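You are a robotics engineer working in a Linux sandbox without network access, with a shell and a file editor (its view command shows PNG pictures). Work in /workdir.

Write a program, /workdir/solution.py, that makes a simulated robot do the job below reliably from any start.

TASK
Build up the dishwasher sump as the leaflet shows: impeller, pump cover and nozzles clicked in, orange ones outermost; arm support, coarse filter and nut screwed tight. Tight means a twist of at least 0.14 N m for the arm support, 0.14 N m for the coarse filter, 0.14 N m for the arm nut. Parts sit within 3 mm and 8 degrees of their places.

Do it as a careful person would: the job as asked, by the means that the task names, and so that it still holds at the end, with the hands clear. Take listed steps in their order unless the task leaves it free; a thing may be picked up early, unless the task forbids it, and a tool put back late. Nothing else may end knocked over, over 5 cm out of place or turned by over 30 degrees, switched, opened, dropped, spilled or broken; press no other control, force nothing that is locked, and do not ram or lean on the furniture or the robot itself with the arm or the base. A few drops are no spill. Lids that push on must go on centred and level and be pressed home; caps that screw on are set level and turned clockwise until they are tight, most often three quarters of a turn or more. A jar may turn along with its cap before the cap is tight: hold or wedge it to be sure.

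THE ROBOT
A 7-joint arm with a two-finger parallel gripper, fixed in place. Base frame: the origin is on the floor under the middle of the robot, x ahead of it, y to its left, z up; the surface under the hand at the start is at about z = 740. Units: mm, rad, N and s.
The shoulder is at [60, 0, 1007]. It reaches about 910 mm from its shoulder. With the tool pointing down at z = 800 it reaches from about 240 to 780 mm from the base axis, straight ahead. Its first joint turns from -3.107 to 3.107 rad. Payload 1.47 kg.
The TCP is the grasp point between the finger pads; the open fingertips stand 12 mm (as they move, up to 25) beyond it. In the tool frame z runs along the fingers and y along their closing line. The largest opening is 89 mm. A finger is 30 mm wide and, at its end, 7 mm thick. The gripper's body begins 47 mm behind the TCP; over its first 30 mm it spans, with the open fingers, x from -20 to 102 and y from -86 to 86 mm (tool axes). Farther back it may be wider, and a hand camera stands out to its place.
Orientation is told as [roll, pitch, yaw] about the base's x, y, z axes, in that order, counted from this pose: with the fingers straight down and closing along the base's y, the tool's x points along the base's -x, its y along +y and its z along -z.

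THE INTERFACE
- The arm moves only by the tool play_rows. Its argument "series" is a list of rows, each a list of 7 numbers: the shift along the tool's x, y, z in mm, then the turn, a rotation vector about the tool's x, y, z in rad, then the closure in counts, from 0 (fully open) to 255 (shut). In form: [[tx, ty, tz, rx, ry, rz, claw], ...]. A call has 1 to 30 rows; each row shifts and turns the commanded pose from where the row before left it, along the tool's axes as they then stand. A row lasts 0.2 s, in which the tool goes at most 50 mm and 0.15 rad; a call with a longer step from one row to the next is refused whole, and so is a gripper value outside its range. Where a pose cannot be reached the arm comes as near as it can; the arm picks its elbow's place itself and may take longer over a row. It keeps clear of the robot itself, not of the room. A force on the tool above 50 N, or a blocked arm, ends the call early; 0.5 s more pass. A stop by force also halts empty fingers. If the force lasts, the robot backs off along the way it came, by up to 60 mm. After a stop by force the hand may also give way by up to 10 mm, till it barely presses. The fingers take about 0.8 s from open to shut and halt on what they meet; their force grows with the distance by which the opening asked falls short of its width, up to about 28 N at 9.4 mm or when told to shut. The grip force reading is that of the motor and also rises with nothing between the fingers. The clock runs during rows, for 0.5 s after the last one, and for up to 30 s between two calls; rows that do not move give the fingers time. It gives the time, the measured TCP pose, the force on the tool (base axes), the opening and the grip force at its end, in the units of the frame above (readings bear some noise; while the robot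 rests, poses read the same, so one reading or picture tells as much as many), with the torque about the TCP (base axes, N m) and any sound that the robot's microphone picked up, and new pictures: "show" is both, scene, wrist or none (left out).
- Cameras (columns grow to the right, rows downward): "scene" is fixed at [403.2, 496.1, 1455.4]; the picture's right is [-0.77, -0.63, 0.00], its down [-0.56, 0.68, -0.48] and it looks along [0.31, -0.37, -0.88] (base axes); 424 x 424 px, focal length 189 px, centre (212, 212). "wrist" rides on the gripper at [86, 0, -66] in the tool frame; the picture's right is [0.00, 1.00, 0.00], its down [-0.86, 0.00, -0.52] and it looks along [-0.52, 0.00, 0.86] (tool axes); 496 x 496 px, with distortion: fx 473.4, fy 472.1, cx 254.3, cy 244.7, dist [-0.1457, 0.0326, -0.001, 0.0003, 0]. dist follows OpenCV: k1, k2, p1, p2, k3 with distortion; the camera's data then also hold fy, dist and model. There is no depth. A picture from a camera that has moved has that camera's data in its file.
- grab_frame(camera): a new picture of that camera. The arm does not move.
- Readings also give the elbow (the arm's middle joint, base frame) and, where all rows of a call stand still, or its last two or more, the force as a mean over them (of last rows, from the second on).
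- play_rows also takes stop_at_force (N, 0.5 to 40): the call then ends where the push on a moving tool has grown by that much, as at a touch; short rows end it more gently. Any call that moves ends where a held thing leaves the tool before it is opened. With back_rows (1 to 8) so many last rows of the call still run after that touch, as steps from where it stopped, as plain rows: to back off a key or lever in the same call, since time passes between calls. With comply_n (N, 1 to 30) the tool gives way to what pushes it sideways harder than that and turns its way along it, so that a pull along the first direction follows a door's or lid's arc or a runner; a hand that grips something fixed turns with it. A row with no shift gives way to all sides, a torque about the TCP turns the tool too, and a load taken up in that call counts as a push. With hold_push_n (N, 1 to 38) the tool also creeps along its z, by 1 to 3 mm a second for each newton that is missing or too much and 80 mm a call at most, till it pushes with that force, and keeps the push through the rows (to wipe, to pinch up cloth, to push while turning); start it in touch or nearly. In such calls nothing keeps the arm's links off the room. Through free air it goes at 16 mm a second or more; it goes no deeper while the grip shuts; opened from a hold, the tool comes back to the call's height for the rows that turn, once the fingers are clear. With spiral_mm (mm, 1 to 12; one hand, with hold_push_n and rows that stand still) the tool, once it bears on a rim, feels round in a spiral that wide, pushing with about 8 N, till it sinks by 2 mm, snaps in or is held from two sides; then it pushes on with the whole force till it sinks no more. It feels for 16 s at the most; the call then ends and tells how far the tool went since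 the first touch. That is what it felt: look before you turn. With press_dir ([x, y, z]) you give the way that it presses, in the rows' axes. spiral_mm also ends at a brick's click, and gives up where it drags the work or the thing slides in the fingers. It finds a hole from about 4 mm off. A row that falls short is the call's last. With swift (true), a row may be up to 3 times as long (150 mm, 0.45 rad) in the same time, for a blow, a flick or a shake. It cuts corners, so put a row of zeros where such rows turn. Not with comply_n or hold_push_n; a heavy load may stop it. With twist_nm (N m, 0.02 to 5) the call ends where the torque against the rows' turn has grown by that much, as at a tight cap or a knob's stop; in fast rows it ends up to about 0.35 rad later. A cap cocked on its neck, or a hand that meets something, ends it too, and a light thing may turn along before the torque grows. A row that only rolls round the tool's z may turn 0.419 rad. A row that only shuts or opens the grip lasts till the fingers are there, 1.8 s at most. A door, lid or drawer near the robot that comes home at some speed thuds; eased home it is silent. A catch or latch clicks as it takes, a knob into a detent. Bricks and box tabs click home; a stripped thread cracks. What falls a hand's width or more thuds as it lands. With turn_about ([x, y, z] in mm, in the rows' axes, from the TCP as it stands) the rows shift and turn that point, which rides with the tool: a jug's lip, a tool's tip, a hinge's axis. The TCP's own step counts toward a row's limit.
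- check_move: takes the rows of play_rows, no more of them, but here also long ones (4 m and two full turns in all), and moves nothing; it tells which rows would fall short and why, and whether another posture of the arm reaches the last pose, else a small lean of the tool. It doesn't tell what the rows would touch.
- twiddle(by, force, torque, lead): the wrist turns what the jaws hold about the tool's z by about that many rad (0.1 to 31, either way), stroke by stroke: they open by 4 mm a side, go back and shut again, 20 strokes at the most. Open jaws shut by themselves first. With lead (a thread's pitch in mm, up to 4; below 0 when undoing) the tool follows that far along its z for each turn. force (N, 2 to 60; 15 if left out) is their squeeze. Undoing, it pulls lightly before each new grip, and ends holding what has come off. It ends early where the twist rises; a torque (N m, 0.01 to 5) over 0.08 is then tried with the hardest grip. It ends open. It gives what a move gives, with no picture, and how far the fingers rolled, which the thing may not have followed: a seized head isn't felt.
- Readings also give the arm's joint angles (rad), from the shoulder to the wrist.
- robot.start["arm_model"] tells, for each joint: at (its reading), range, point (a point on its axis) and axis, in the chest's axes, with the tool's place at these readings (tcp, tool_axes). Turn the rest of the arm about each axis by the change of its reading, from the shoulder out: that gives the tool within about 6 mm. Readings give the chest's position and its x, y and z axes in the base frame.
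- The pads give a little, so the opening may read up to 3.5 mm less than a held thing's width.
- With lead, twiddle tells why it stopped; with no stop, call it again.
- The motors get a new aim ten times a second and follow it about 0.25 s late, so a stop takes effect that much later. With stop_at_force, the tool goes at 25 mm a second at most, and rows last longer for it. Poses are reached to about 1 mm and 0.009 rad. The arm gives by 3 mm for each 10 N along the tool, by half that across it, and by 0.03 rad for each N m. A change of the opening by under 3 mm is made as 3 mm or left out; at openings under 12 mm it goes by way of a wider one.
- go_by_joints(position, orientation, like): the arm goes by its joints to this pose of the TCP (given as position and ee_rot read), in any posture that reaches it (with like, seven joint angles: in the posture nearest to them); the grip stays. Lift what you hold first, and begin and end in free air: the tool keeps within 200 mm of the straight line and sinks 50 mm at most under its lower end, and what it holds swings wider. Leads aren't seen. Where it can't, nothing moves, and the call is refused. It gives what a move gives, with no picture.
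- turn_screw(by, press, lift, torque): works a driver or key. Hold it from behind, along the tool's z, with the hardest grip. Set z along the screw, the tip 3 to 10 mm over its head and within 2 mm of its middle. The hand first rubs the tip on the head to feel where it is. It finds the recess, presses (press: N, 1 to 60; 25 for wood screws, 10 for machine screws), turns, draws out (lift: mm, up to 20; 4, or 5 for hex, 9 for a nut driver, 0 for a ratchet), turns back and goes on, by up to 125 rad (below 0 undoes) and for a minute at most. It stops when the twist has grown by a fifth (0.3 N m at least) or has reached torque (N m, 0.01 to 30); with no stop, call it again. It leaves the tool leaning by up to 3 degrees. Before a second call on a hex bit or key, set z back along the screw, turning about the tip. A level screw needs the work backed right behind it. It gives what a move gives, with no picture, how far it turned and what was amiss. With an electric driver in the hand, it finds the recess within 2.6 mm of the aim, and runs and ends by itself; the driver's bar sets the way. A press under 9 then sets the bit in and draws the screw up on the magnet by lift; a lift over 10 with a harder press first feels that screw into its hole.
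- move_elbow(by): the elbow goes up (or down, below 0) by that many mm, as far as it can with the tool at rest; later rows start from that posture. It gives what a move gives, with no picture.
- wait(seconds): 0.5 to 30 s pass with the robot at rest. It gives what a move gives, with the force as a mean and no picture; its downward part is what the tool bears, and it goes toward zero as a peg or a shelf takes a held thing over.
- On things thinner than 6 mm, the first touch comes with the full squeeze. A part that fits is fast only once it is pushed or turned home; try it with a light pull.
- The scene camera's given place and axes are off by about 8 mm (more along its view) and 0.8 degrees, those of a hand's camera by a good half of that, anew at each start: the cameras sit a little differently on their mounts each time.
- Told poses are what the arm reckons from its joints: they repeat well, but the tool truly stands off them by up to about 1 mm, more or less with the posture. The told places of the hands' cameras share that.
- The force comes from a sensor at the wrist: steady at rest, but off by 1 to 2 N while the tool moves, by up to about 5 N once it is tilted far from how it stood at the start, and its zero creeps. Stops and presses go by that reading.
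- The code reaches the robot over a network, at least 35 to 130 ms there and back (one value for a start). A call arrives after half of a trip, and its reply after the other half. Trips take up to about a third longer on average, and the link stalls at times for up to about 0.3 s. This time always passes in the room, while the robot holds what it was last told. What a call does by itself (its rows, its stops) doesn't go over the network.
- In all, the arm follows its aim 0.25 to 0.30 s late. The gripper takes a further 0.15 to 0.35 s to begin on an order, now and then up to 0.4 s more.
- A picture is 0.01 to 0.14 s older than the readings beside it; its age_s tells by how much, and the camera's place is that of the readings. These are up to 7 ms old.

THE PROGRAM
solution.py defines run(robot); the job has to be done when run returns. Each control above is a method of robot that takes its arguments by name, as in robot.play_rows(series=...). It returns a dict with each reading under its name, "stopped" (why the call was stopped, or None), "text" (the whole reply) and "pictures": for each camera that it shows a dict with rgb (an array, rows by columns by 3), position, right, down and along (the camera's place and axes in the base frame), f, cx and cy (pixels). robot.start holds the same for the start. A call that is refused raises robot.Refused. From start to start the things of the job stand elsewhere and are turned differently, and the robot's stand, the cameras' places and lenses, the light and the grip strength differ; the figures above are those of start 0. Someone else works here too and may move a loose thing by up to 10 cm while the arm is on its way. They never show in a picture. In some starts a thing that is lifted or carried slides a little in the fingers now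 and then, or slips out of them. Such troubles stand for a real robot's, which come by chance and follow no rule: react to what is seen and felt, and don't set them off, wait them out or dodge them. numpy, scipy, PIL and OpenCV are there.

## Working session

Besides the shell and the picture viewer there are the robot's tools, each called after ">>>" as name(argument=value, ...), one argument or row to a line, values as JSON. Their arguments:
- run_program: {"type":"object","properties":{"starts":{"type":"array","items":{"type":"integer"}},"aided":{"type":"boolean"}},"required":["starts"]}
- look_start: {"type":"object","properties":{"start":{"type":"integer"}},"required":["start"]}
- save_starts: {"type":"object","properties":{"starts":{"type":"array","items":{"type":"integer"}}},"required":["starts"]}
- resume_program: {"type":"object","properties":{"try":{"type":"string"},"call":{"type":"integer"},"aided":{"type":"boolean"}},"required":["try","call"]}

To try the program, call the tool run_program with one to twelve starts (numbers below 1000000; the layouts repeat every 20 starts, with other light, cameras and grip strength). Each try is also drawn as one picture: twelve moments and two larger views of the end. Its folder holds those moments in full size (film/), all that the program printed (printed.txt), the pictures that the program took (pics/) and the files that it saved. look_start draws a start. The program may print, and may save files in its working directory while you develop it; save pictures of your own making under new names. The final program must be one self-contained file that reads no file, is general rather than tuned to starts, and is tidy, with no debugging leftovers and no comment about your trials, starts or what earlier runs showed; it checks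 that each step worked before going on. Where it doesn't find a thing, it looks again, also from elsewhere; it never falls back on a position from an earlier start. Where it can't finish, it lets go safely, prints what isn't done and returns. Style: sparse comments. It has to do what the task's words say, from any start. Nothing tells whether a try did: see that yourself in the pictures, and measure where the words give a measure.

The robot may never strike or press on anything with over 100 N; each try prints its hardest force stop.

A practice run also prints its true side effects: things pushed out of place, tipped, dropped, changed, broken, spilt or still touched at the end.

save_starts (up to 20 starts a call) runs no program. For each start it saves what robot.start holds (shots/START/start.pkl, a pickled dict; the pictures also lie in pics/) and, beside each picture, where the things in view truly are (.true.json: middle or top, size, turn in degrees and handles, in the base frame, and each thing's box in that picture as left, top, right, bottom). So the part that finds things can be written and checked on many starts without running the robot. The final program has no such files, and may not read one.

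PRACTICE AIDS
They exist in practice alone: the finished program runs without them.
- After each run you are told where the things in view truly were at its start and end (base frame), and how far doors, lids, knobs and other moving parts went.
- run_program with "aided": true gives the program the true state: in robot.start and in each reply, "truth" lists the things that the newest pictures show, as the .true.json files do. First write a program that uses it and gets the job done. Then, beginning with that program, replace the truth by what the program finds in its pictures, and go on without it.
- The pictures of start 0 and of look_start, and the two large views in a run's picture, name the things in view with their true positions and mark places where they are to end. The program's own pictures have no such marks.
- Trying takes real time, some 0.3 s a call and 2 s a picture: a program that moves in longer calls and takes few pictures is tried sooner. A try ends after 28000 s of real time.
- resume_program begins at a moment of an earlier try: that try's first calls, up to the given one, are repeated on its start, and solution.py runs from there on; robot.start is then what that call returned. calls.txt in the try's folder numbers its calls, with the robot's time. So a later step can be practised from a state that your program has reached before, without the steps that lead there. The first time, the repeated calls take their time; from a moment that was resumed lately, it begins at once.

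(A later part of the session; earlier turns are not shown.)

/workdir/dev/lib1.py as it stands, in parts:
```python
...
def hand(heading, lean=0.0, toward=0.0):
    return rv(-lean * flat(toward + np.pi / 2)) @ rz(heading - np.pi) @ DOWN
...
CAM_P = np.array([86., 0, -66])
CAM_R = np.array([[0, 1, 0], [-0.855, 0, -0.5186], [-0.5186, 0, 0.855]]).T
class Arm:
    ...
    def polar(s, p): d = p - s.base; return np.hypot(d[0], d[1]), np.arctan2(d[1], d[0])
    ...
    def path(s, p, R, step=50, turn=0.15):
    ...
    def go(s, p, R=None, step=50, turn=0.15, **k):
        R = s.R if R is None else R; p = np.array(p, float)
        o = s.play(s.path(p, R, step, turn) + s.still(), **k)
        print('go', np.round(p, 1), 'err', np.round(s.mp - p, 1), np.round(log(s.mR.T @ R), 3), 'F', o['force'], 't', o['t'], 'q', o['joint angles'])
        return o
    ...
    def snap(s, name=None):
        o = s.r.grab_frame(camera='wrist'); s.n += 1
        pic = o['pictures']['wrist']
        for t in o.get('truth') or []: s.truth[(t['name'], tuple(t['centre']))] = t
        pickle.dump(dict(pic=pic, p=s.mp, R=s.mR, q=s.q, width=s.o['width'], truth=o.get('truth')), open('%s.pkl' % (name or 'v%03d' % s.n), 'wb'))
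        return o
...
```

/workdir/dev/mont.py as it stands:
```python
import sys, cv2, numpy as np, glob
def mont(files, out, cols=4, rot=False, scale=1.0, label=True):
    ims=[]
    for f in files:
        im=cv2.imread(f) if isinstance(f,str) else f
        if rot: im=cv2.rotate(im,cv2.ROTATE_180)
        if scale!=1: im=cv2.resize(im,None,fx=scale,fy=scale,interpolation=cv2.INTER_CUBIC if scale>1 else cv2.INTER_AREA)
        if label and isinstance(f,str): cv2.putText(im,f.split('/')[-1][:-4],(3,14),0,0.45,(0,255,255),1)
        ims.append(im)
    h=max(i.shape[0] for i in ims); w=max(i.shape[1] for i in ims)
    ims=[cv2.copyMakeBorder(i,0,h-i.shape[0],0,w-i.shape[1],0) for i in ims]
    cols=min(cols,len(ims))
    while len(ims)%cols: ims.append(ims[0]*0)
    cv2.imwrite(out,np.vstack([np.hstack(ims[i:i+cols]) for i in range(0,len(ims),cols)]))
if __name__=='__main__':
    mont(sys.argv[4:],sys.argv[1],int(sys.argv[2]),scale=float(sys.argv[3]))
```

>>> run_program(
  starts=[0,1,2,3],
  aided=true,
)

```text
start 0: the program ran to its end; ended at 31 s after 25 calls; force stops 0; side effects: none; picture: runs/005_start0/film.png
truly, at the start (base frame, mm): dishwasher sump middle [550.0, -7.0, 776.0], turned -88.0 degrees; diverter disc middle [748.0, -82.0, 748.0], turned -129.0 degrees; filter screen middle [578.0, 409.0, 748.0], turned 97.0 degrees; fine filter middle [672.0, -260.0, 783.0], turned 63.0 degrees; bearing ring middle [406.0, 478.0, 745.0], turned 11.0 degrees; spray arm middle [385.0, 100.0, 750.0], turned -90.0 degrees; thrust washer middle [329.0, 212.0, 744.0], turned 9.0 degrees; pump impeller middle [497.0, -232.0, 749.0], turned -127.0 degrees; pump cover middle [392.0, -369.0, 752.0], turned -138.0 degrees; arm support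 middle [507.0, -322.0, 765.0], turned 175.0 degrees; coarse filter middle [386.0, -209.0, 774.0], turned -144.0 degrees; orange nozzle middle [455.0, 603.0, 749.0], turned 170.0 degrees; arm nut middle [535.0, 612.0, 748.0], turned -34.0 degrees
truly, at the end (base frame, mm): dishwasher sump middle [550.0, -7.0, 776.0], turned -88.0 degrees; diverter disc middle [748.0, -82.0, 748.0], turned -129.0 degrees; filter screen middle [578.0, 409.0, 748.0], turned 97.0 degrees; fine filter middle [672.0, -260.0, 783.0], turned 63.0 degrees; bearing ring middle [406.0, 478.0, 745.0], turned 11.0 degrees; spray arm middle [385.0, 100.0, 750.0], turned -90.0 degrees; thrust washer middle [329.0, 212.0, 744.0], turned 9.0 degrees; pump impeller middle [497.0, -232.0, 749.0], turned -127.0 degrees; pump cover middle [392.0, -369.0, 752.0], turned -138.0 degrees; arm support middle [507.0, -322.0, 765.0], turned 175.0 degrees; coarse filter middle [386.0, -209.0, 774.0], turned -144.0 degrees; orange nozzle middle [455.0, 603.0, 749.0], turned 170.0 degrees; arm nut middle [535.0, 612.0, 748.0], turned -34.0 degrees
go [ 446.6 -124.1 1120. ] err [-0.2  0.3  0.2] [0. 0. 0.] F [0.1, 0.1, 0.2] t 1.6 q [-0.764, -0.253, 0.382, 1.845, 0.094, 1.531, 2.744]
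go [ 249.8 -270.9 1129. ] err [-0.5 -0.   0.1] [-0.001 -0.    -0.001] F [0.3, -0.2, 0.1] t 6.2 q [-0.353, -1.021, -0.342, 2.478, -0.511, 1.154, 0.438]
go [ 379.6  -85.5 1129. ] err [-0.3  0.1  0.6] [0.002 0.002 0.   ] F [0.1, 0.1, 0.3] t 8.2 q [0.07, -0.958, -0.195, 2.494, -0.288, 1.068, 0.246]
go [ 359.9  139.9 1129. ] err [-0.6 -0.3  0.1] [-0.002  0.002 -0.004] F [-0.5, -0.1, 0.3] t 10.3 q [0.501, -0.937, -0.038, 2.505, -0.056, 1.031, 0.052]
go [ 199.9  299.9 1129. ] err [-0.3 -0.8  0.2] [ 0.003 -0.001  0.   ] F [-0.4, -0.2, 0.2] t 12.4 q [0.922, -0.948, 0.131, 2.503, 0.183, 1.042, -0.155]
go [   2.7  325.9 1129. ] err [-0.1 -0.5  0.6] [-0.    -0.005 -0.003] F [0.2, 0.2, -0.1] t 14.4 q [1.306, -0.984, 0.258, 2.494, 0.379, 1.089, -0.318]
go [ -52.9  641.  1129. ] err [ 0.4 -0.2  0.5] [ 0.002 -0.003 -0.006] F [-0.2, 0.1, 0.3] t 16.9 q [1.147, 0.234, 0.684, 1.559, -0.218, 0.857, 0.134]
go [ 239.5  625.7 1129. ] err [ 0.2 -0.9  0.2] [-0.005 -0.001 -0.003] F [-0.7, 0.3, 0.4] t 19.2 q [0.853, 0.211, 0.496, 1.559, -0.14, 0.853, 0.084]
go [ 495.6  483.7 1129. ] err [ 0.3 -1.1  0.5] [-0.002 -0.     0.003] F [-0.1, -0.3, 0.4] t 21.5 q [0.574, 0.197, 0.295, 1.559, -0.08, 0.852, 0.044]
go [ 663.5  243.9 1129. ] err [ 0.  -2.   0.2] [-0.001 -0.001 -0.006] F [-0.4, -0.1, 0.3] t 23.7 q [0.3, 0.188, 0.091, 1.562, -0.019, 0.845, 0.014]
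go [ 709.3  -45.3 1129. ] err [-0.2 -1.4  0. ] [-0.     0.002 -0.008] F [-0.2, -0.5, 0.3] t 26.0 q [0.106, 0.195, -0.201, 1.555, 0.061, 0.853, -0.031]
go [ 623.7 -325.3 1129. ] err [-1.4 -1.7 -1.1] [-0.001  0.001  0.002] F [0.1, -0.2, 0.2] t 28.3 q [-0.176, 0.204, -0.398, 1.56, 0.119, 0.852, -0.075]
go [ 424.  -539.4 1129. ] err [-1.9 -0.8 -0.3] [-0.002 -0.    -0.004] F [-0.1, 0.1, 0.4] t 30.6 q [-0.464, 0.222, -0.592, 1.559, 0.188, 0.857, -0.112]

start 1: the program ran to its end; ended at 35 s after 25 calls; force stops 0; side effects: none; picture: runs/005_start1/film.png
truly, at the start (base frame, mm): dishwasher sump middle [517.0, 29.0, 776.0], turned -93.0 degrees; diverter disc middle [379.0, -210.0, 748.0], turned 97.0 degrees; filter screen middle [522.0, 352.0, 748.0], turned -98.0 degrees; fine filter middle [648.0, -330.0, 783.0], turned -164.0 degrees; bearing ring middle [365.0, 439.0, 745.0], turned -88.0 degrees; spray arm middle [295.0, -2.0, 750.0], turned -90.0 degrees; thrust washer middle [293.0, 442.0, 744.0], turned -19.0 degrees; pump impeller middle [424.0, -302.0, 749.0], turned 1.0 degrees; pump cover middle [273.0, -213.0, 752.0], turned -23.0 degrees; arm support middle [520.0, -229.0, 765.0], turned 73.0 degrees; coarse filter middle [429.0, -405.0, 774.0], turned -130.0 degrees; blue nozzle middle [361.0, 180.0, 749.0], turned 179.0 degrees; blue nozzle middle [401.0, 533.0, 749.0], turned -76.0 degrees; nozzle holder middle [348.0, 315.0, 745.0], turned -90.0 degrees
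truly, at the end (base frame, mm): dishwasher sump middle [517.0, 29.0, 776.0], turned -93.0 degrees; check valve middle [368.0, -286.0, 752.0], turned -66.0 degrees; diverter disc middle [379.0, -210.0, 748.0], turned 97.0 degrees; filter screen middle [522.0, 352.0, 748.0], turned -98.0 degrees; fine filter middle [648.0, -330.0, 783.0], turned -164.0 degrees; spray arm middle [295.0, -2.0, 750.0], turned -90.0 degrees; pump impeller middle [424.0, -302.0, 749.0], turned 1.0 degrees; pump cover middle [273.0, -213.0, 752.0], turned -23.0 degrees; arm support middle [520.0, -229.0, 765.0], turned 73.0 degrees; coarse filter middle [429.0, -405.0, 774.0], turned -130.0 degrees
go [ 369.7  279.2 1120. ] err [-0.3 -0.1  0. ] [0. 0. 0.] F [0.1, 0.1, -0.3] t 1.2 q [0.693, -0.195, 0.037, 1.81, 0.007, 1.525, -2.414]
go [ 249.7 -271.  1129. ] err [-0.  -0.8 -0.5] [-0.002 -0.    -0.001] F [-0.3, 0.2, -0.9] t 8.0 q [-0.363, -1.018, -0.34, 2.482, -0.504, 1.145, 0.429]
go [ 379.5  -85.6 1129. ] err [-0.4  0.2  0. ] [0.001 0.002 0.002] F [-0.5, 0.0, -0.7] t 10.2 q [0.061, -0.958, -0.192, 2.496, -0.279, 1.066, 0.236]
go [ 359.8  139.8 1129. ] err [-1.   0.3 -0.6] [0.    0.001 0.001] F [-0.3, 0.1, -0.6] t 12.4 q [0.494, -0.939, -0.033, 2.51, -0.052, 1.028, 0.045]
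go [ 199.8  299.8 1129. ] err [-1.1 -0.4 -0.5] [-0.     0.004  0.   ] F [0.2, 0.0, 0.1] t 14.9 q [0.918, -0.946, 0.133, 2.501, 0.19, 1.047, -0.161]
go [   2.6  325.8 1129. ] err [-0.8 -1.   0.2] [ 0.    -0.002 -0.001] F [0.7, -0.5, 0.3] t 17.2 q [1.302, -0.984, 0.26, 2.492, 0.384, 1.094, -0.325]
go [ -53.   640.9 1129. ] err [-0.6 -1.1 -0.2] [-0.001 -0.002 -0.001] F [0.4, -0.1, 0.3] t 19.9 q [1.143, 0.234, 0.691, 1.559, -0.218, 0.86, 0.133]
go [ 239.4  625.6 1129. ] err [-0.6 -0.7  0.2] [-0.002 -0.002  0.003] F [0.3, -0.1, 0.2] t 22.3 q [0.85, 0.211, 0.501, 1.56, -0.147, 0.853, 0.084]
go [ 495.5  483.6 1129. ] err [-0.9 -0.9 -0.1] [-0.004 -0.001 -0.001] F [0.0, 0.0, 0.2] t 24.8 q [0.569, 0.194, 0.3, 1.564, -0.079, 0.848, 0.047]
go [ 663.4  243.8 1129. ] err [-0.6 -1.3 -0.1] [-0.002 -0.    -0.   ] F [-0.1, 0.3, -0.7] t 27.2 q [0.297, 0.188, 0.096, 1.562, -0.023, 0.848, 0.012]
go [ 709.2  -45.4 1129. ] err [-0.6 -1.4 -0.7] [ 0.001  0.    -0.002] F [-0.2, 0.4, -1.0] t 29.7 q [0.026, 0.19, -0.11, 1.56, 0.031, 0.848, -0.021]
go [ 623.6 -325.4 1129. ] err [-0.6 -1.1 -0.6] [-0.003  0.004 -0.003] F [-0.5, 0.5, -0.8] t 32.1 q [-0.248, 0.202, -0.314, 1.552, 0.098, 0.857, -0.058]
go [ 423.9 -539.5 1129. ] err [-1.8 -0.7 -1.2] [-0.003  0.002 -0.003] F [-0.5, 0.3, -0.9] t 34.6 q [-0.464, 0.225, -0.592, 1.557, 0.192, 0.859, -0.115]

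start 2: the program ran to its end; ended at 35 s after 25 calls; force stops 0; side effects: none; picture: runs/005_start2/film.png
truly, at the start (base frame, mm): dishwasher sump middle [428.0, 386.0, 776.0], turned -51.0 degrees; diverter disc middle [502.0, 184.0, 748.0], turned -45.0 degrees; filter screen middle [92.0, 711.0, 748.0], turned 136.0 degrees; fine filter middle [668.0, 211.0, 783.0], turned -101.0 degrees; spray arm middle [272.0, 259.0, 750.0], turned 120.0 degrees; pump impeller middle [418.0, 60.0, 749.0], turned 145.0 degrees; pump cover middle [503.0, -1.0, 752.0], turned -150.0 degrees; arm support middle [662.0, -39.0, 765.0], turned -16.0 degrees; coarse filter middle [594.0, 107.0, 774.0], turned 14.0 degrees; orange nozzle middle [214.0, 478.0, 749.0], turned -99.0 degrees; blue nozzle middle [182.0, 532.0, 749.0], turned -21.0 degrees; blue nozzle middle [238.0, 567.0, 749.0], turned 153.0 degrees; blue nozzle middle [274.0, 488.0, 749.0], turned -139.0 degrees; blue nozzle middle [331.0, 592.0, 749.0], turned -163.0 degrees; orange nozzle middle [310.0, 518.0, 749.0], turned 157.0 degrees; nozzle holder middle [94.0, 468.0, 745.0], turned -45.0 degrees
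truly, at the end (base frame, mm): dishwasher sump middle [428.0, 386.0, 776.0], turned -51.0 degrees; diverter disc middle [502.0, 184.0, 748.0], turned -45.0 degrees; filter screen middle [92.0, 711.0, 748.0], turned 136.0 degrees; fine filter middle [668.0, 211.0, 783.0], turned -101.0 degrees; spray arm middle [272.0, 259.0, 750.0], turned 120.0 degrees; pump impeller middle [418.0, 60.0, 749.0], turned 145.0 degrees; pump cover middle [503.0, -1.0, 752.0], turned -150.0 degrees; arm support middle [662.0, -39.0, 765.0], turned -16.0 degrees; coarse filter middle [594.0, 107.0, 774.0], turned 14.0 degrees
go [ 261.7  451.7 1120. ] err [-0.3 -0.7  0. ] [0. 0. 0.] F [0.0, 0.0, 0.0] t 1.4 q [1.131, 0.075, 0.021, 1.515, -0.002, 1.553, -1.988]
go [ 249.6 -271.  1129. ] err [-0.2 -0.4  0.6] [-0.    -0.003  0.   ] F [0.1, -0.3, 0.1] t 8.1 q [-0.152, -1.086, -0.426, 2.461, -0.665, 1.248, 0.567]
go [ 379.4  -85.6 1129. ] err [-0.2  0.6  0.4] [ 0.    -0.001  0.006] F [0.2, -0.3, 0.0] t 10.4 q [0.269, -1.0, -0.304, 2.485, -0.452, 1.122, 0.38]
go [ 359.7  139.8 1129. ] err [-1.4 -0.1  0.5] [ 0.    -0.001  0.003] F [0.1, -0.1, -0.1] t 12.6 q [0.682, -0.955, -0.147, 2.505, -0.216, 1.049, 0.183]
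go [ 199.7  299.8 1129. ] err [-1.2 -1.1 -0.4] [-0.004 -0.001  0.003] F [0.2, 0.1, -0.1] t 14.9 q [1.114, -0.942, 0.012, 2.51, 0.023, 1.028, -0.021]
go [   2.5  325.8 1129. ] err [-0.8 -1.1  0. ] [-0.001  0.002 -0.001] F [0.2, 0.3, -0.1] t 17.2 q [1.489, -0.953, 0.157, 2.501, 0.225, 1.052, -0.187]
go [ -53.1  640.9 1129. ] err [-1.3 -0.6 -0.3] [-0.001  0.002 -0.001] F [0.0, 0.4, -0.2] t 19.8 q [1.395, 0.204, 0.4, 1.557, -0.117, 0.855, 0.073]
go [ 239.3  625.6 1129. ] err [-1.2 -0.5 -0.8] [ 0.001 -0.001  0.001] F [0.0, 0.3, -0.3] t 22.3 q [1.093, 0.192, 0.225, 1.564, -0.065, 0.845, 0.038]
go [ 495.4  483.6 1129. ] err [-0.7 -0.4 -0.6] [-0.004 -0.    -0.001] F [0.1, 0.1, -0.1] t 24.8 q [0.88, 0.187, -0.047, 1.562, 0.019, 0.848, -0.01]
go [ 663.3  243.8 1129. ] err [-0.8 -0.8 -0.3] [ 0.     0.002 -0.   ] F [0.2, 0.2, 0.1] t 27.2 q [0.586, 0.192, -0.229, 1.56, 0.065, 0.85, -0.04]
go [ 709.1  -45.4 1129. ] err [-0.7 -1.2  0. ] [ 0.001  0.001 -0.002] F [0.3, -0.2, 0.1] t 29.7 q [0.358, 0.209, -0.487, 1.56, 0.145, 0.853, -0.087]
go [ 623.5 -325.4 1129. ] err [-1.2 -1.1 -0.3] [-0.004  0.002 -0.002] F [0.2, -0.3, 0.1] t 32.2 q [0.04, 0.23, -0.651, 1.555, 0.211, 0.862, -0.127]
go [ 423.8 -539.5 1129. ] err [-1.3 -0.8  0. ] [0.003 0.004 0.002] F [0.2, -0.2, 0.2] t 34.7 q [-0.243, 0.276, -0.862, 1.546, 0.304, 0.881, -0.183]

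start 3: the program ran to its end; ended at 35 s after 25 calls; force stops 0; side effects: none; picture: runs/005_start3/film.png
truly, at the start (base frame, mm): dishwasher sump middle [613.0, 159.0, 776.0], turned 92.0 degrees; diverter disc middle [466.0, 20.0, 748.0], turned 176.0 degrees; filter screen middle [585.0, 459.0, 748.0], turned -91.0 degrees; fine filter middle [738.0, -85.0, 783.0], turned 90.0 degrees; bearing ring middle [434.0, 540.0, 745.0], turned -79.0 degrees; spray arm middle [371.0, 161.0, 750.0], turned -90.0 degrees; thrust washer middle [367.0, 537.0, 744.0], turned 173.0 degrees; pump impeller middle [316.0, -79.0, 749.0], turned 133.0 degrees; pump cover middle [758.0, -242.0, 752.0], turned -57.0 degrees; arm support middle [423.0, -115.0, 765.0], turned -131.0 degrees; coarse filter middle [471.0, -350.0, 774.0], turned -160.0 degrees; orange nozzle middle [319.0, 425.0, 749.0], turned -30.0 degrees; blue nozzle middle [315.0, 252.0, 749.0], turned 163.0 degrees; blue nozzle middle [436.0, 604.0, 749.0], turned -160.0 degrees; arm nut middle [373.0, 639.0, 748.0], turned 63.0 degrees; nozzle holder middle [398.0, 415.0, 745.0], turned -90.0 degrees
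truly, at the end (base frame, mm): dishwasher sump middle [613.0, 159.0, 776.0], turned 92.0 degrees; diverter disc middle [466.0, 20.0, 748.0], turned 176.0 degrees; filter screen middle [585.0, 459.0, 748.0], turned -91.0 degrees; fine filter middle [738.0, -85.0, 783.0], turned 90.0 degrees; spray arm middle [371.0, 161.0, 750.0], turned -90.0 degrees; pump cover middle [758.0, -242.0, 752.0], turned -57.0 degrees; arm support middle [423.0, -115.0, 765.0], turned -131.0 degrees; coarse filter middle [471.0, -350.0, 774.0], turned -160.0 degrees
go [ 190.5  455.6 1120. ] err [-0.4  0.2 -0.2] [0. 0. 0.] F [0.2, 0.1, -0.1] t 1.6 q [1.26, 0.0, 0.033, 1.602, 0.0, 1.538, -1.848]
go [ 249.7 -271.  1129. ] err [-0.4  0.3  0.8] [ 0.003 -0.001  0.001] F [0.0, -0.2, -0.8] t 8.3 q [-0.091, -1.11, -0.443, 2.454, -0.709, 1.286, 0.607]
go [ 379.5  -85.6 1129. ] err [-0.   0.5  0.3] [ 0.002  0.002 -0.003] F [-0.4, -0.9, -0.5] t 10.7 q [0.328, -1.012, -0.332, 2.478, -0.497, 1.148, 0.429]
go [ 359.8  139.8 1129. ] err [0.  0.1 0.2] [ 0.002 -0.001  0.   ] F [-0.8, -1.1, 0.2] t 12.9 q [0.75, -0.958, -0.187, 2.499, -0.276, 1.059, 0.236]
go [ 199.8  299.8 1129. ] err [ 0.2 -0.6  0.3] [-0.     0.002  0.   ] F [-0.6, -1.1, 0.7] t 15.1 q [1.173, -0.935, -0.024, 2.505, -0.035, 1.031, 0.028]
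go [   2.6  325.8 1129. ] err [-0.1 -0.8  0.6] [ 0.001 -0.002 -0.001] F [-0.4, -0.6, 0.9] t 17.3 q [1.552, -0.946, 0.119, 2.503, 0.169, 1.04, -0.141]
go [ -53.   640.9 1129. ] err [ 0.6  0.  -0.1] [ 0.004 -0.001 -0.003] F [-0.4, -0.5, 0.6] t 19.9 q [1.473, 0.199, 0.307, 1.559, -0.093, 0.85, 0.058]
go [ 239.4  625.6 1129. ] err [ 1.  -0.6  0.1] [ 0.003 -0.002 -0.002] F [-0.6, -1.0, 0.7] t 22.3 q [1.25, 0.188, 0.045, 1.559, -0.014, 0.848, 0.01]
go [ 495.5  483.6 1129. ] err [ 0.6 -1.   0.4] [-0.004 -0.003 -0.002] F [-0.9, -1.5, 0.9] t 24.7 q [0.946, 0.19, -0.124, 1.56, 0.042, 0.845, -0.026]
go [ 663.4  243.8 1129. ] err [ 0.9 -1.2  0.4] [-0.     0.002 -0.005] F [-0.8, -1.2, 0.1] t 27.2 q [0.646, 0.201, -0.3, 1.55, 0.091, 0.857, -0.052]
go [ 709.2  -45.4 1129. ] err [-0.6 -1.6  0. ] [ 0.003  0.004 -0.005] F [-0.7, -1.0, -0.7] t 29.6 q [0.405, 0.22, -0.543, 1.552, 0.164, 0.862, -0.094]
go [ 623.6 -325.4 1129. ] err [-1.4 -0.9  0.2] [ 0.003 -0.     0.   ] F [-0.4, -0.6, -0.7] t 32.1 q [0.138, 0.25, -0.766, 1.553, 0.25, 0.867, -0.148]
go [ 423.9 -539.5 1129. ] err [-1.3 -1.  -0.2] [-0.002  0.004  0.003] F [0.0, -0.3, -0.4] t 34.5 q [-0.215, 0.288, -0.902, 1.543, 0.33, 0.887, -0.199]
```

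```bash
cd /workdir; ls runs; cat runs/*_start2/printed.txt | cut -c1-200
```

```text
002_start1
003_start9
004_start8
005_start0
005_start1
005_start2
005_start3
go [ 261.7  451.7 1120. ] err [-0.3 -0.7  0. ] [0. 0. 0.] F [0.0, 0.0, 0.0] t 1.4 q [1.131, 0.075, 0.021, 1.515, -0.002, 1.553, -1.988]
go [ 249.6 -271.  1129. ] err [-0.2 -0.4  0.6] [-0.    -0.003  0.   ] F [0.1, -0.3, 0.1] t 8.1 q [-0.152, -1.086, -0.426, 2.461, -0.665, 1.248, 0.567]
go [ 379.4  -85.6 1129. ] err [-0.2  0.6  0.4] [ 0.    -0.001  0.006] F [0.2, -0.3, 0.0] t 10.4 q [0.269, -1.0, -0.304, 2.485, -0.452, 1.122, 0.38]
go [ 359.7  139.8 1129. ] err [-1.4 -0.1  0.5] [ 0.    -0.001  0.003] F [0.1, -0.1, -0.1] t 12.6 q [0.682, -0.955, -0.147, 2.505, -0.216, 1.049, 0.183]
go [ 199.7  299.8 1129. ] err [-1.2 -1.1 -0.4] [-0.004 -0.001  0.003] F [0.2, 0.1, -0.1] t 14.9 q [1.114, -0.942, 0.012, 2.51, 0.023, 1.028, -0.021]
go [   2.5  325.8 1129. ] err [-0.8 -1.1  0. ] [-0.001  0.002 -0.001] F [0.2, 0.3, -0.1] t 17.2 q [1.489, -0.953, 0.157, 2.501, 0.225, 1.052, -0.187]
go [ -53.1  640.9 1129. ] err [-1.3 -0.6 -0.3] [-0.001  0.002 -0.001] F [0.0, 0.4, -0.2] t 19.8 q [1.395, 0.204, 0.4, 1.557, -0.117, 0.855, 0.073]
go [ 239.3  625.6 1129. ] err [-1.2 -0.5 -0.8] [ 0.001 -0.001  0.001] F [0.0, 0.3, -0.3] t 22.3 q [1.093, 0.192, 0.225, 1.564, -0.065, 0.845, 0.038]
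go [ 495.4  483.6 1129. ] err [-0.7 -0.4 -0.6] [-0.004 -0.    -0.001] F [0.1, 0.1, -0.1] t 24.8 q [0.88, 0.187, -0.047, 1.562, 0.019, 0.848, -0.01]
go [ 663.3  243.8 1129. ] err [-0.8 -0.8 -0.3] [ 0.     0.002 -0.   ] F [0.2, 0.2, 0.1] t 27.2 q [0.586, 0.192, -0.229, 1.56, 0.065, 0.85, -0.04]
go [ 709.1  -45.4 1129. ] err [-0.7 -1.2  0. ] [ 0.001  0.001 -0.002] F [0.3, -0.2, 0.1] t 29.7 q [0.358, 0.209, -0.487, 1.56, 0.145, 0.853, -0.087]
go [ 623.5 -325.4 1129. ] err [-1.2 -1.1 -0.3] [-0.004  0.002 -0.002] F [0.2, -0.3, 0.1] t 32.2 q [0.04, 0.23, -0.651, 1.555, 0.211, 0.862, -0.127]
go [ 423.8 -539.5 1129. ] err [-1.3 -0.8  0. ] [0.003 0.004 0.002] F [0.2, -0.2, 0.2] t 34.7 q [-0.243, 0.276, -0.862, 1.546, 0.304, 0.881, -0.183]
```

```bash
cd /workdir; python3 dev/mont.py tmp/a.png 4 0.8 $(ls runs/005_start2/pics/*wrist.png | tail -n +2); python3 -c "
import json
for s in range(4):
    print(s,[(t['name'][:9],[int(x) for x in t['centre'][:2]],t['tilt']) for t in json.load(open(f'runs/005_start{s}/truth.json')) if 'nozzle' in t['name'] or 'valve' in t['name'] or 'nut' in t['name'] or 'leaf' in t['name']])"
```

```text
0 [('orange no', [455, 603], 0), ('arm nut', [535, 612], 0), ('check val', [331, -47], 0), ('blue nozz', [486, 167], 0), ('blue nozz', [326, 55], 0), ('blue nozz', [617, 189], 0), ('blue nozz', [318, 293], 0), ('orange no', [320, 365], 0), ('nozzle ho', [398, 365], 0), ('sump leaf', [806, 313], 0)]
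1 [('check val', [368, -286], 0), ('blue nozz', [272, 246], 0), ('blue nozz', [361, 180], 0), ('nozzle ho', [348, 315], 0), ('orange no', [287, 585], 0), ('blue nozz', [295, 508], 0), ('blue nozz', [401, 533], 0), ('orange no', [353, 553], 0), ('arm nut', [400, 585], 0), ('sump leaf', [761, 310], 0)]
2 [('orange no', [214, 478], 0), ('blue nozz', [182, 532], 0), ('blue nozz', [238, 567], 0), ('blue nozz', [274, 488], 0), ('blue nozz', [331, 592], 0), ('arm nut', [-38, 618], 0), ('nozzle ho', [94, 468], 0), ('orange no', [310, 518], 0), ('sump leaf', [417, 735], 0), ('check val', [766, 177], 0)]
3 [('check val', [371, -223], 0), ('orange no', [306, 80], 0), ('orange no', [319, 425], 0), ('blue nozz', [315, 252], 0), ('blue nozz', [459, 223], 0), ('nozzle ho', [398, 415], 0), ('blue nozz', [436, 604], 0), ('blue nozz', [461, 678], 0), ('arm nut', [373, 639], 0), ('sump leaf', [847, 298], 0)]
```

View /workdir/tmp/a.png

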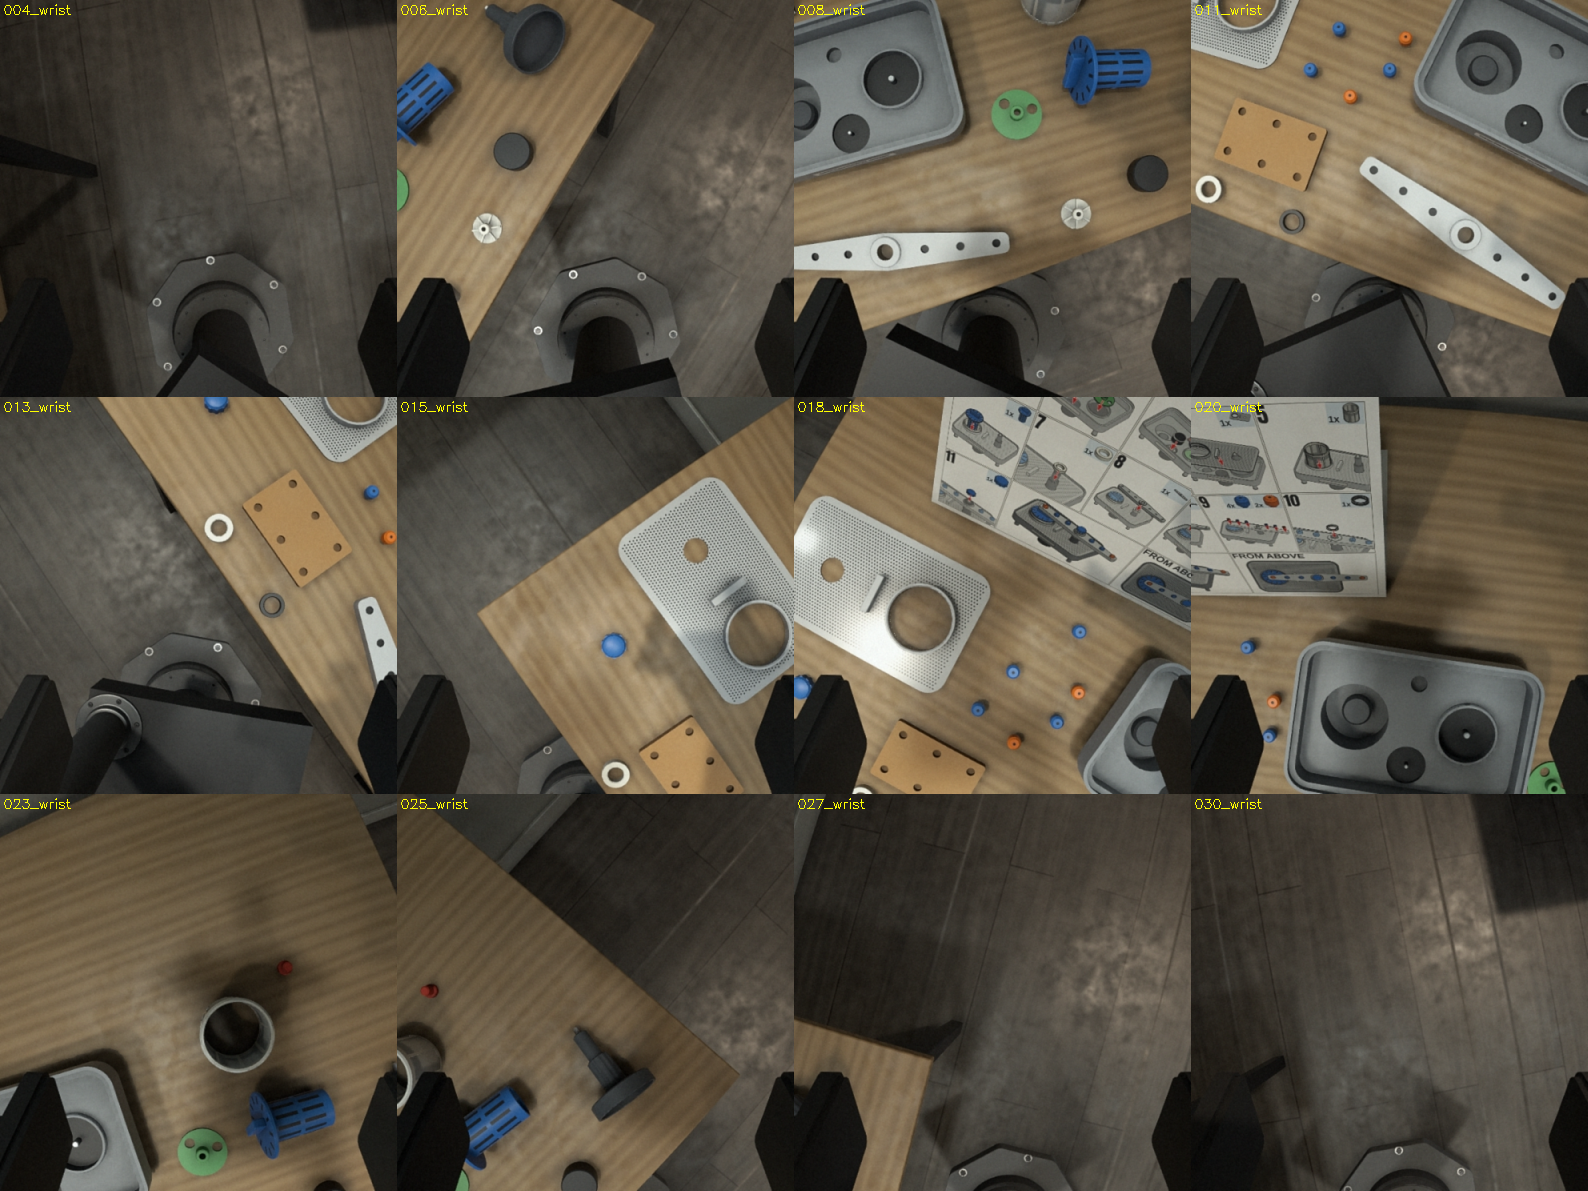

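```bash
cd /workdir; cat dev/lib1.py - > solution.py <<'EOF'
LOG = open('log.txt', 'w')
_print = print
def print(*a): _print(*a, file=LOG, flush=True)
def run(robot):
    a = Arm(robot)
    a.go(a.p + [0,0,10])
    T = dict(sump=(517,29,790,300), wellA=(513,-35,780,190), wellB=(520,95,770,200), pump=(470,30,775,190), vhole=(565,20,780,190),
             valve=(368,-286,750,170), disc=(379,-210,748,170), imp=(424,-302,749,175), cover=(273,-213,752,170), support=(520,-229,775,220), coarse=(429,-405,775,220), fine=(648,-330,790,220),
             arm=(295,-2,755,180), nozzle=(361,180,749,150), ring=(365,439,745,150), washer=(293,442,744,150), nut=(400,585,748,150), screen=(522,352,745,330), handle=(524,380,748,200))
    for name, (x,y,z,d) in T.items():
        t = np.array([x,y,z], float); r, b = a.polar(t)
        first = True
        for i, (dh, lean) in enumerate([(0, .545), (0, 0), (1.5, 0), (2.8, 0), (2.8, -.42), (-1.5, 0), (-1.5, -.42)]):
            h = b + dh
            if r > 560 and i == 1: h = b + 0.9
            R = hand(h, lean, h)
            dd = d + (25 if lean < 0 else 0)
            p = t - R @ CAM_R[:, 2] * dd - R @ CAM_P
            if first: a.go([a.p[0], a.p[1], 950]); a.go([p[0], p[1], 950], R); first = False
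            a.go(p, R); a.snap(f'{name}_{i}')
EOF
```

```text
(no output)
```

>>> run_program(
  starts=[1],
)

```text
start 1: the program ran to its end; ended at 415 s after 338 calls; force stops 0; side effects: none; picture: runs/006_start1/film.png
truly, at the start (base frame, mm): dishwasher sump middle [517.0, 29.0, 776.0], turned -93.0 degrees; diverter disc middle [379.0, -210.0, 748.0], turned 97.0 degrees; filter screen middle [522.0, 352.0, 748.0], turned -98.0 degrees; fine filter middle [648.0, -330.0, 783.0], turned -164.0 degrees; bearing ring middle [365.0, 439.0, 745.0], turned -88.0 degrees; spray arm middle [295.0, -2.0, 750.0], turned -90.0 degrees; thrust washer middle [293.0, 442.0, 744.0], turned -19.0 degrees; pump impeller middle [424.0, -302.0, 749.0], turned 1.0 degrees; pump cover middle [273.0, -213.0, 752.0], turned -23.0 degrees; arm support middle [520.0, -229.0, 765.0], turned 73.0 degrees; coarse filter middle [429.0, -405.0, 774.0], turned -130.0 degrees; blue nozzle middle [361.0, 180.0, 749.0], turned 179.0 degrees; blue nozzle middle [401.0, 533.0, 749.0], turned -76.0 degrees; nozzle holder middle [348.0, 315.0, 745.0], turned -90.0 degrees
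truly, at the end (base frame, mm): dishwasher sump middle [517.0, 29.0, 776.0], turned -93.0 degrees; diverter disc middle [379.0, -210.0, 748.0], turned 97.0 degrees; filter screen middle [522.0, 352.0, 748.0], turned -98.0 degrees; fine filter middle [648.0, -330.0, 783.0], turned -164.0 degrees; bearing ring middle [365.0, 439.0, 745.0], turned -88.0 degrees; spray arm middle [295.0, -2.0, 750.0], turned -90.0 degrees; thrust washer middle [293.0, 442.0, 744.0], turned -19.0 degrees; pump impeller middle [424.0, -302.0, 749.0], turned 1.0 degrees; pump cover middle [273.0, -213.0, 752.0], turned -23.0 degrees; arm support middle [520.0, -229.0, 765.0], turned 73.0 degrees; coarse filter middle [429.0, -405.0, 774.0], turned -130.0 degrees; blue nozzle middle [272.0, 246.0, 749.0], turned 43.0 degrees; blue nozzle middle [361.0, 180.0, 749.0], turned 179.0 degrees; nozzle holder middle [348.0, 315.0, 745.0], turned -90.0 degrees
```

```bash
cd /workdir; d=$(ls -d runs/*_start1 | tail -1); echo $d; grep -c . $d/log.txt; grep -A1 'SHORT\|STOP' $d/log.txt | cut -c1-200 | head -30
cat > dev/vw.py <<'EOF'
import pickle, sys, cv2, numpy as np
sys.path.insert(0,'/workdir/dev')
from mont import mont
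def load(f): return pickle.load(open(f,'rb'))
def bgr(f,crop=None,gain=True):
    im=load(f)['pic']['rgb'][...,::-1].copy()
    if crop: im=im[248-crop:248+crop,254-crop:254+crop]
    if gain: im=(255*(im/255.)**0.7).astype(np.uint8)
    return np.ascontiguousarray(im)
EOF
python3 -c "
import sys; sys.path.insert(0,'dev')
from vw import *
d='$d'
mont([bgr(f'{d}/{n}_{i}.pkl',90) for n in ['valve','disc','imp','cover','nozzle','ring','washer','nut'] for i in (0,1,3,4,6)],'tmp/a.png',5,scale=1.6)
"
```

```text
runs/006_start1
845
SHORT [-4.7  1.5 -0.6] t: 140.8
position: [334.5, -257.8, 949.4]
--
SHORT [  0.9   1.9 126.2] t: 225.1
position: [246.1, -183.3, 947.2]
--
SHORT [-8.7 12.5 42.5] t: 232.5
position: [265.8, -202.0, 873.9]
--
SHORT [-8.5 10.7 43.2] t: 233.6
position: [266.1, -200.9, 874.6]
--
SHORT [-4.2 12.3 44.4] t: 235.5
position: [267.9, -198.7, 875.7]
--
SHORT [ 19.4 -33.7  38.8] t: 237.5
position: [268.8, -197.1, 876.6]
--
SHORT [-1.6 18.  44.9] t: 238.5
position: [270.0, -196.6, 876.3]
--
SHORT [33.  58.  38.5] t: 239.6
position: [270.0, -196.5, 876.3]
--
SHORT [0.8 6.  1.1] t: 321.9
position: [607.9, -410.8, 905.4]
--
SHORT [ -1.5   1.2 -33.5] t: 323.1
position: [606.4, -409.6, 916.5]
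--
```

View /workdir/tmp/a.png

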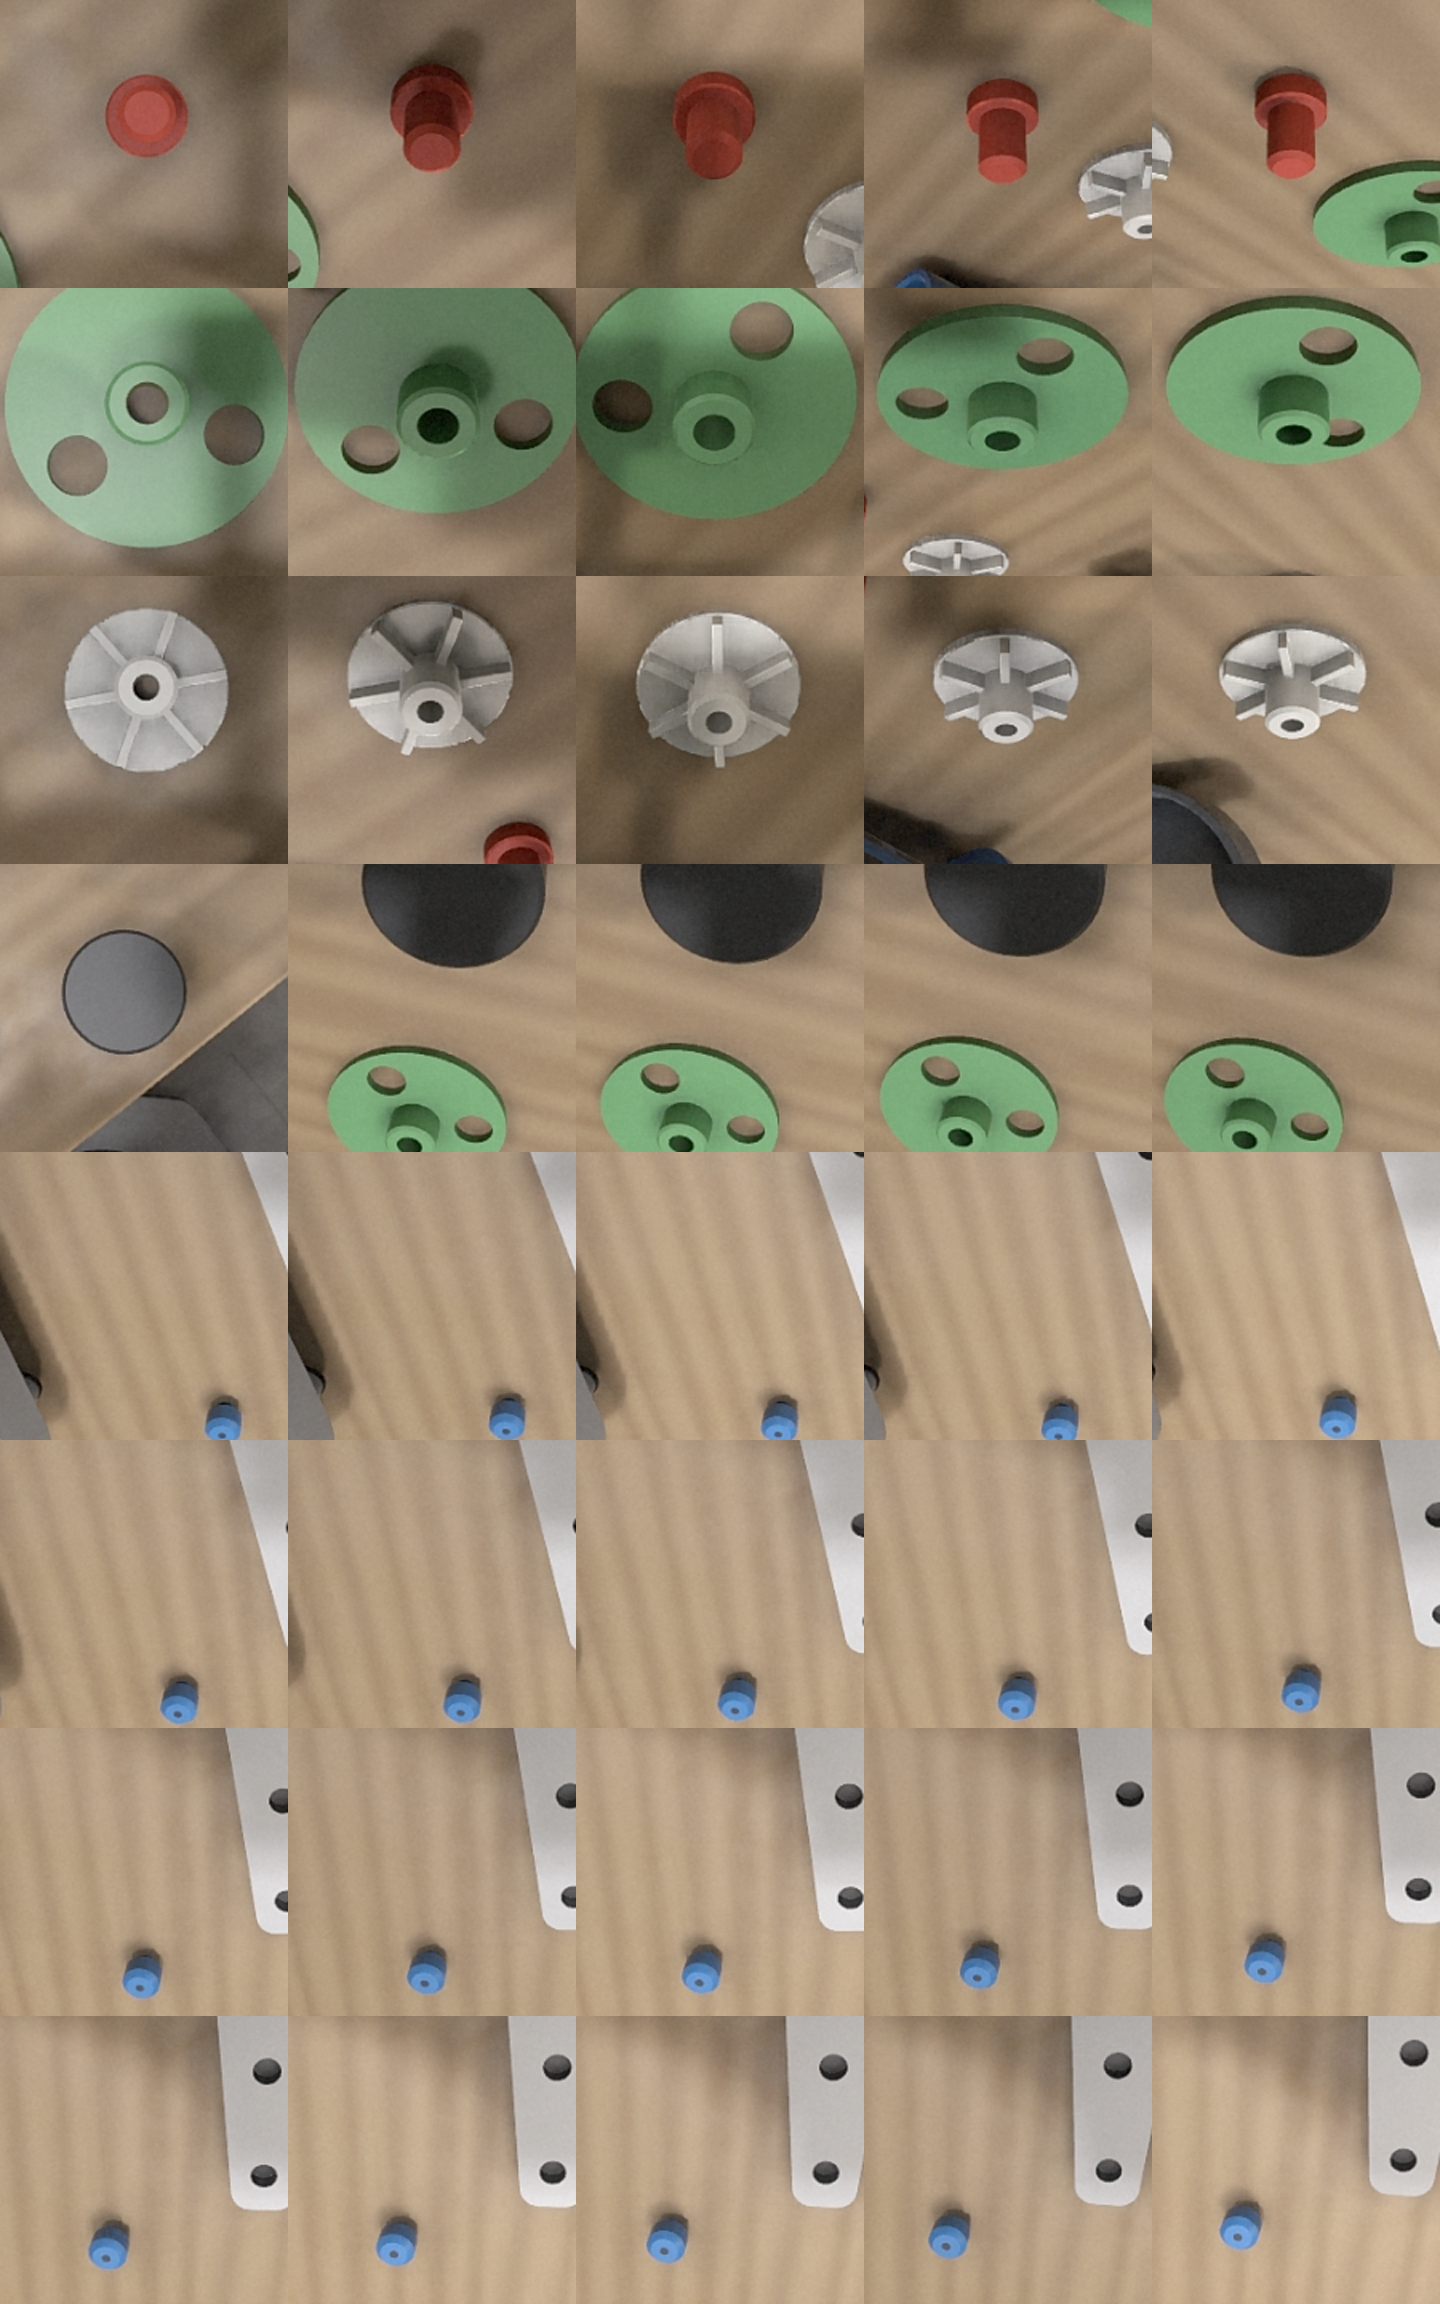

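```bash
cd /workdir; grep -v '^position\|^ee_rot\|^force\|^mean f\|^ft_t\|^width\|^grasp\|^chest\|^elbow' runs/006_start1/log.txt > tmp/l.txt; grep -n SHORT tmp/l.txt | cut -d: -f1 | tr '\n' ' '; sed -n '44,50p;76,92p' tmp/l.txt | cut -c1-220; grep -n 'STOP' tmp/l.txt | head; grep -A14 -m2 SHORT runs/006_start1/log.txt | tail -15
```

```text
48 79 83 87 91 95 99 103 133 137 141 145 149 153 157 161 165 169 174 178 182 186 190 194 198 202 207 211 215 219 223 227 231 235 240 244 248 252 256 260 264 268 273 277 281 285 289 293 297 301 306 310 314 318 322 326 330 334 338 342 346 350 354 358 362 366 370 go [496.9  41.2 877.2] err [-1.5  0.3  0.4] [ 0.003 -0.001 -0.01 ] F [0.0, -0.3, -0.4] t 126.9 q [-2.463, 0.169, 2.552, 2.604, -0.728, 0.37, -2.11]
go [566.4   7.5 876.4] err [-1.6 -0.7  0.8] [-0.005  0.004 -0.012] F [-0.2, -0.1, -0.3] t 134.7 q [-2.412, -0.293, 2.379, 2.039, 0.262, 0.901, 1.299]
go [572.9 -50.9 877.2] err [-2.2 -1.2  0.3] [-0.004  0.004 -0.008] F [0.3, -0.4, 0.1] t 136.5 q [-2.759, -0.461, 2.395, 1.838, 0.728, 1.265, 0.791]
go [572.9 -50.9 950. ] err [-2.2 -1.2  0.3] [-0.004  0.004 -0.008] F [0.3, -0.5, 0.2] t 138.2 q [-2.665, -0.394, 2.258, 1.744, 0.679, 1.421, 0.867]
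SHORT [-4.7  1.5 -0.6] t: 140.8
joint angles: [-2.964, 1.023, 2.211, 2.775, -1.218, 0.846, 0.84]
joints all
go [ 389.6 -350.   837.6] err [-1.  -0.2  0.2] [-0.007  0.004 -0.009] F [0.0, -0.4, -0.4] t 217.5 q [-2.175, 1.56, 1.672, 1.974, -1.14, 1.477, 2.004]
go [ 389.6 -350.   950. ] err [-1.1  0.4  0.2] [-0.005  0.001 -0.012] F [-0.1, -0.3, -0.3] t 219.4 q [-2.128, 1.424, 1.864, 1.859, -0.958, 1.623, 2.042]
go [ 245.2 -185.2  950. ] err [0.8 1.8 0.2] [ 0.006  0.    -0.01 ] F [-0.2, -0.1, -0.8] t 222.8 q [-2.82, 1.944, 2.428, 3.04, -1.213, 1.709, 0.904]
SHORT [  0.9   1.9 126.2] t: 225.1
joint angles: [-2.707, 2.059, 2.421, 3.042, -1.276, 1.85, 0.789]
out of reach, approached as far as the arm can
go [ 245.2 -185.2  821. ] err [  0.9   1.9 126.2] [ 0.003 -0.     0.139] F [-0.4, -0.2, -0.9] t 225.1 q [-2.707, 2.059, 2.421, 3.042, -1.276, 1.85, 0.789]
SHORT [-8.7 12.5 42.5] t: 232.5
joint angles: [-2.435, 2.053, 2.065, 2.817, -1.466, 2.096, -3.063]
out of reach, approached as far as the arm c
go [ 274.5 -214.5  831.4] err [-8.7 12.5 42.5] [-0.208 -0.115 -2.181] F [0.0, -0.4, -0.6] t 232.5 q [-2.435, 2.053, 2.065, 2.817, -1.466, 2.096, -3.063]
SHORT [-8.5 10.7 43.2] t: 233.6
joint angles: [-2.409, 2.054, 2.075, 2.812, -1.461, 2.115, -3.056]
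out of reach, approached as far as the arm ca
go [ 274.6 -211.6  831.4] err [-8.5 10.7 43.2] [0.068 0.245 2.594] F [0.1, -0.2, -0.6] t 233.6 q [-2.409, 2.054, 2.075, 2.812, -1.461, 2.115, -3.056]
SHORT [-4.2 12.3 44.4] t: 235.5
joint angles: [-2.389, 2.039, 2.08, 2.805, -1.452, 2.117, -3.056]
SHORT [  0.9   1.9 126.2] t: 225.1
position: [246.1, -183.3, 947.2]
ee_rot: [0.087, 0.539, 2.518]
force: [-0.4, -0.2, -0.9]
ft_torque: [-0.02, -0.1, 0.04]
width: 88.7
grasp_force: 0.1
joint angles: [-2.707, 2.059, 2.421, 3.042, -1.276, 1.85, 0.789]
elbow: [-177.0, -148.0, 904.2]
out of reach, approached as far as the arm can
go [ 245.2 -185.2  821. ] err [  0.9   1.9 126.2] [ 0.003 -0.     0.139] F [-0.4, -0.2, -0.9] t 225.1 q [-2.707, 2.059, 2.421, 3.042, -1.276, 1.85, 0.789]
SHORT [-8.7 12.5 42.5] t: 232.5
position: [265.8, -202.0, 873.9]
ee_rot: [-0.161, -0.107, 0.176]
force: [0.0, -0.4, -0.6]
```

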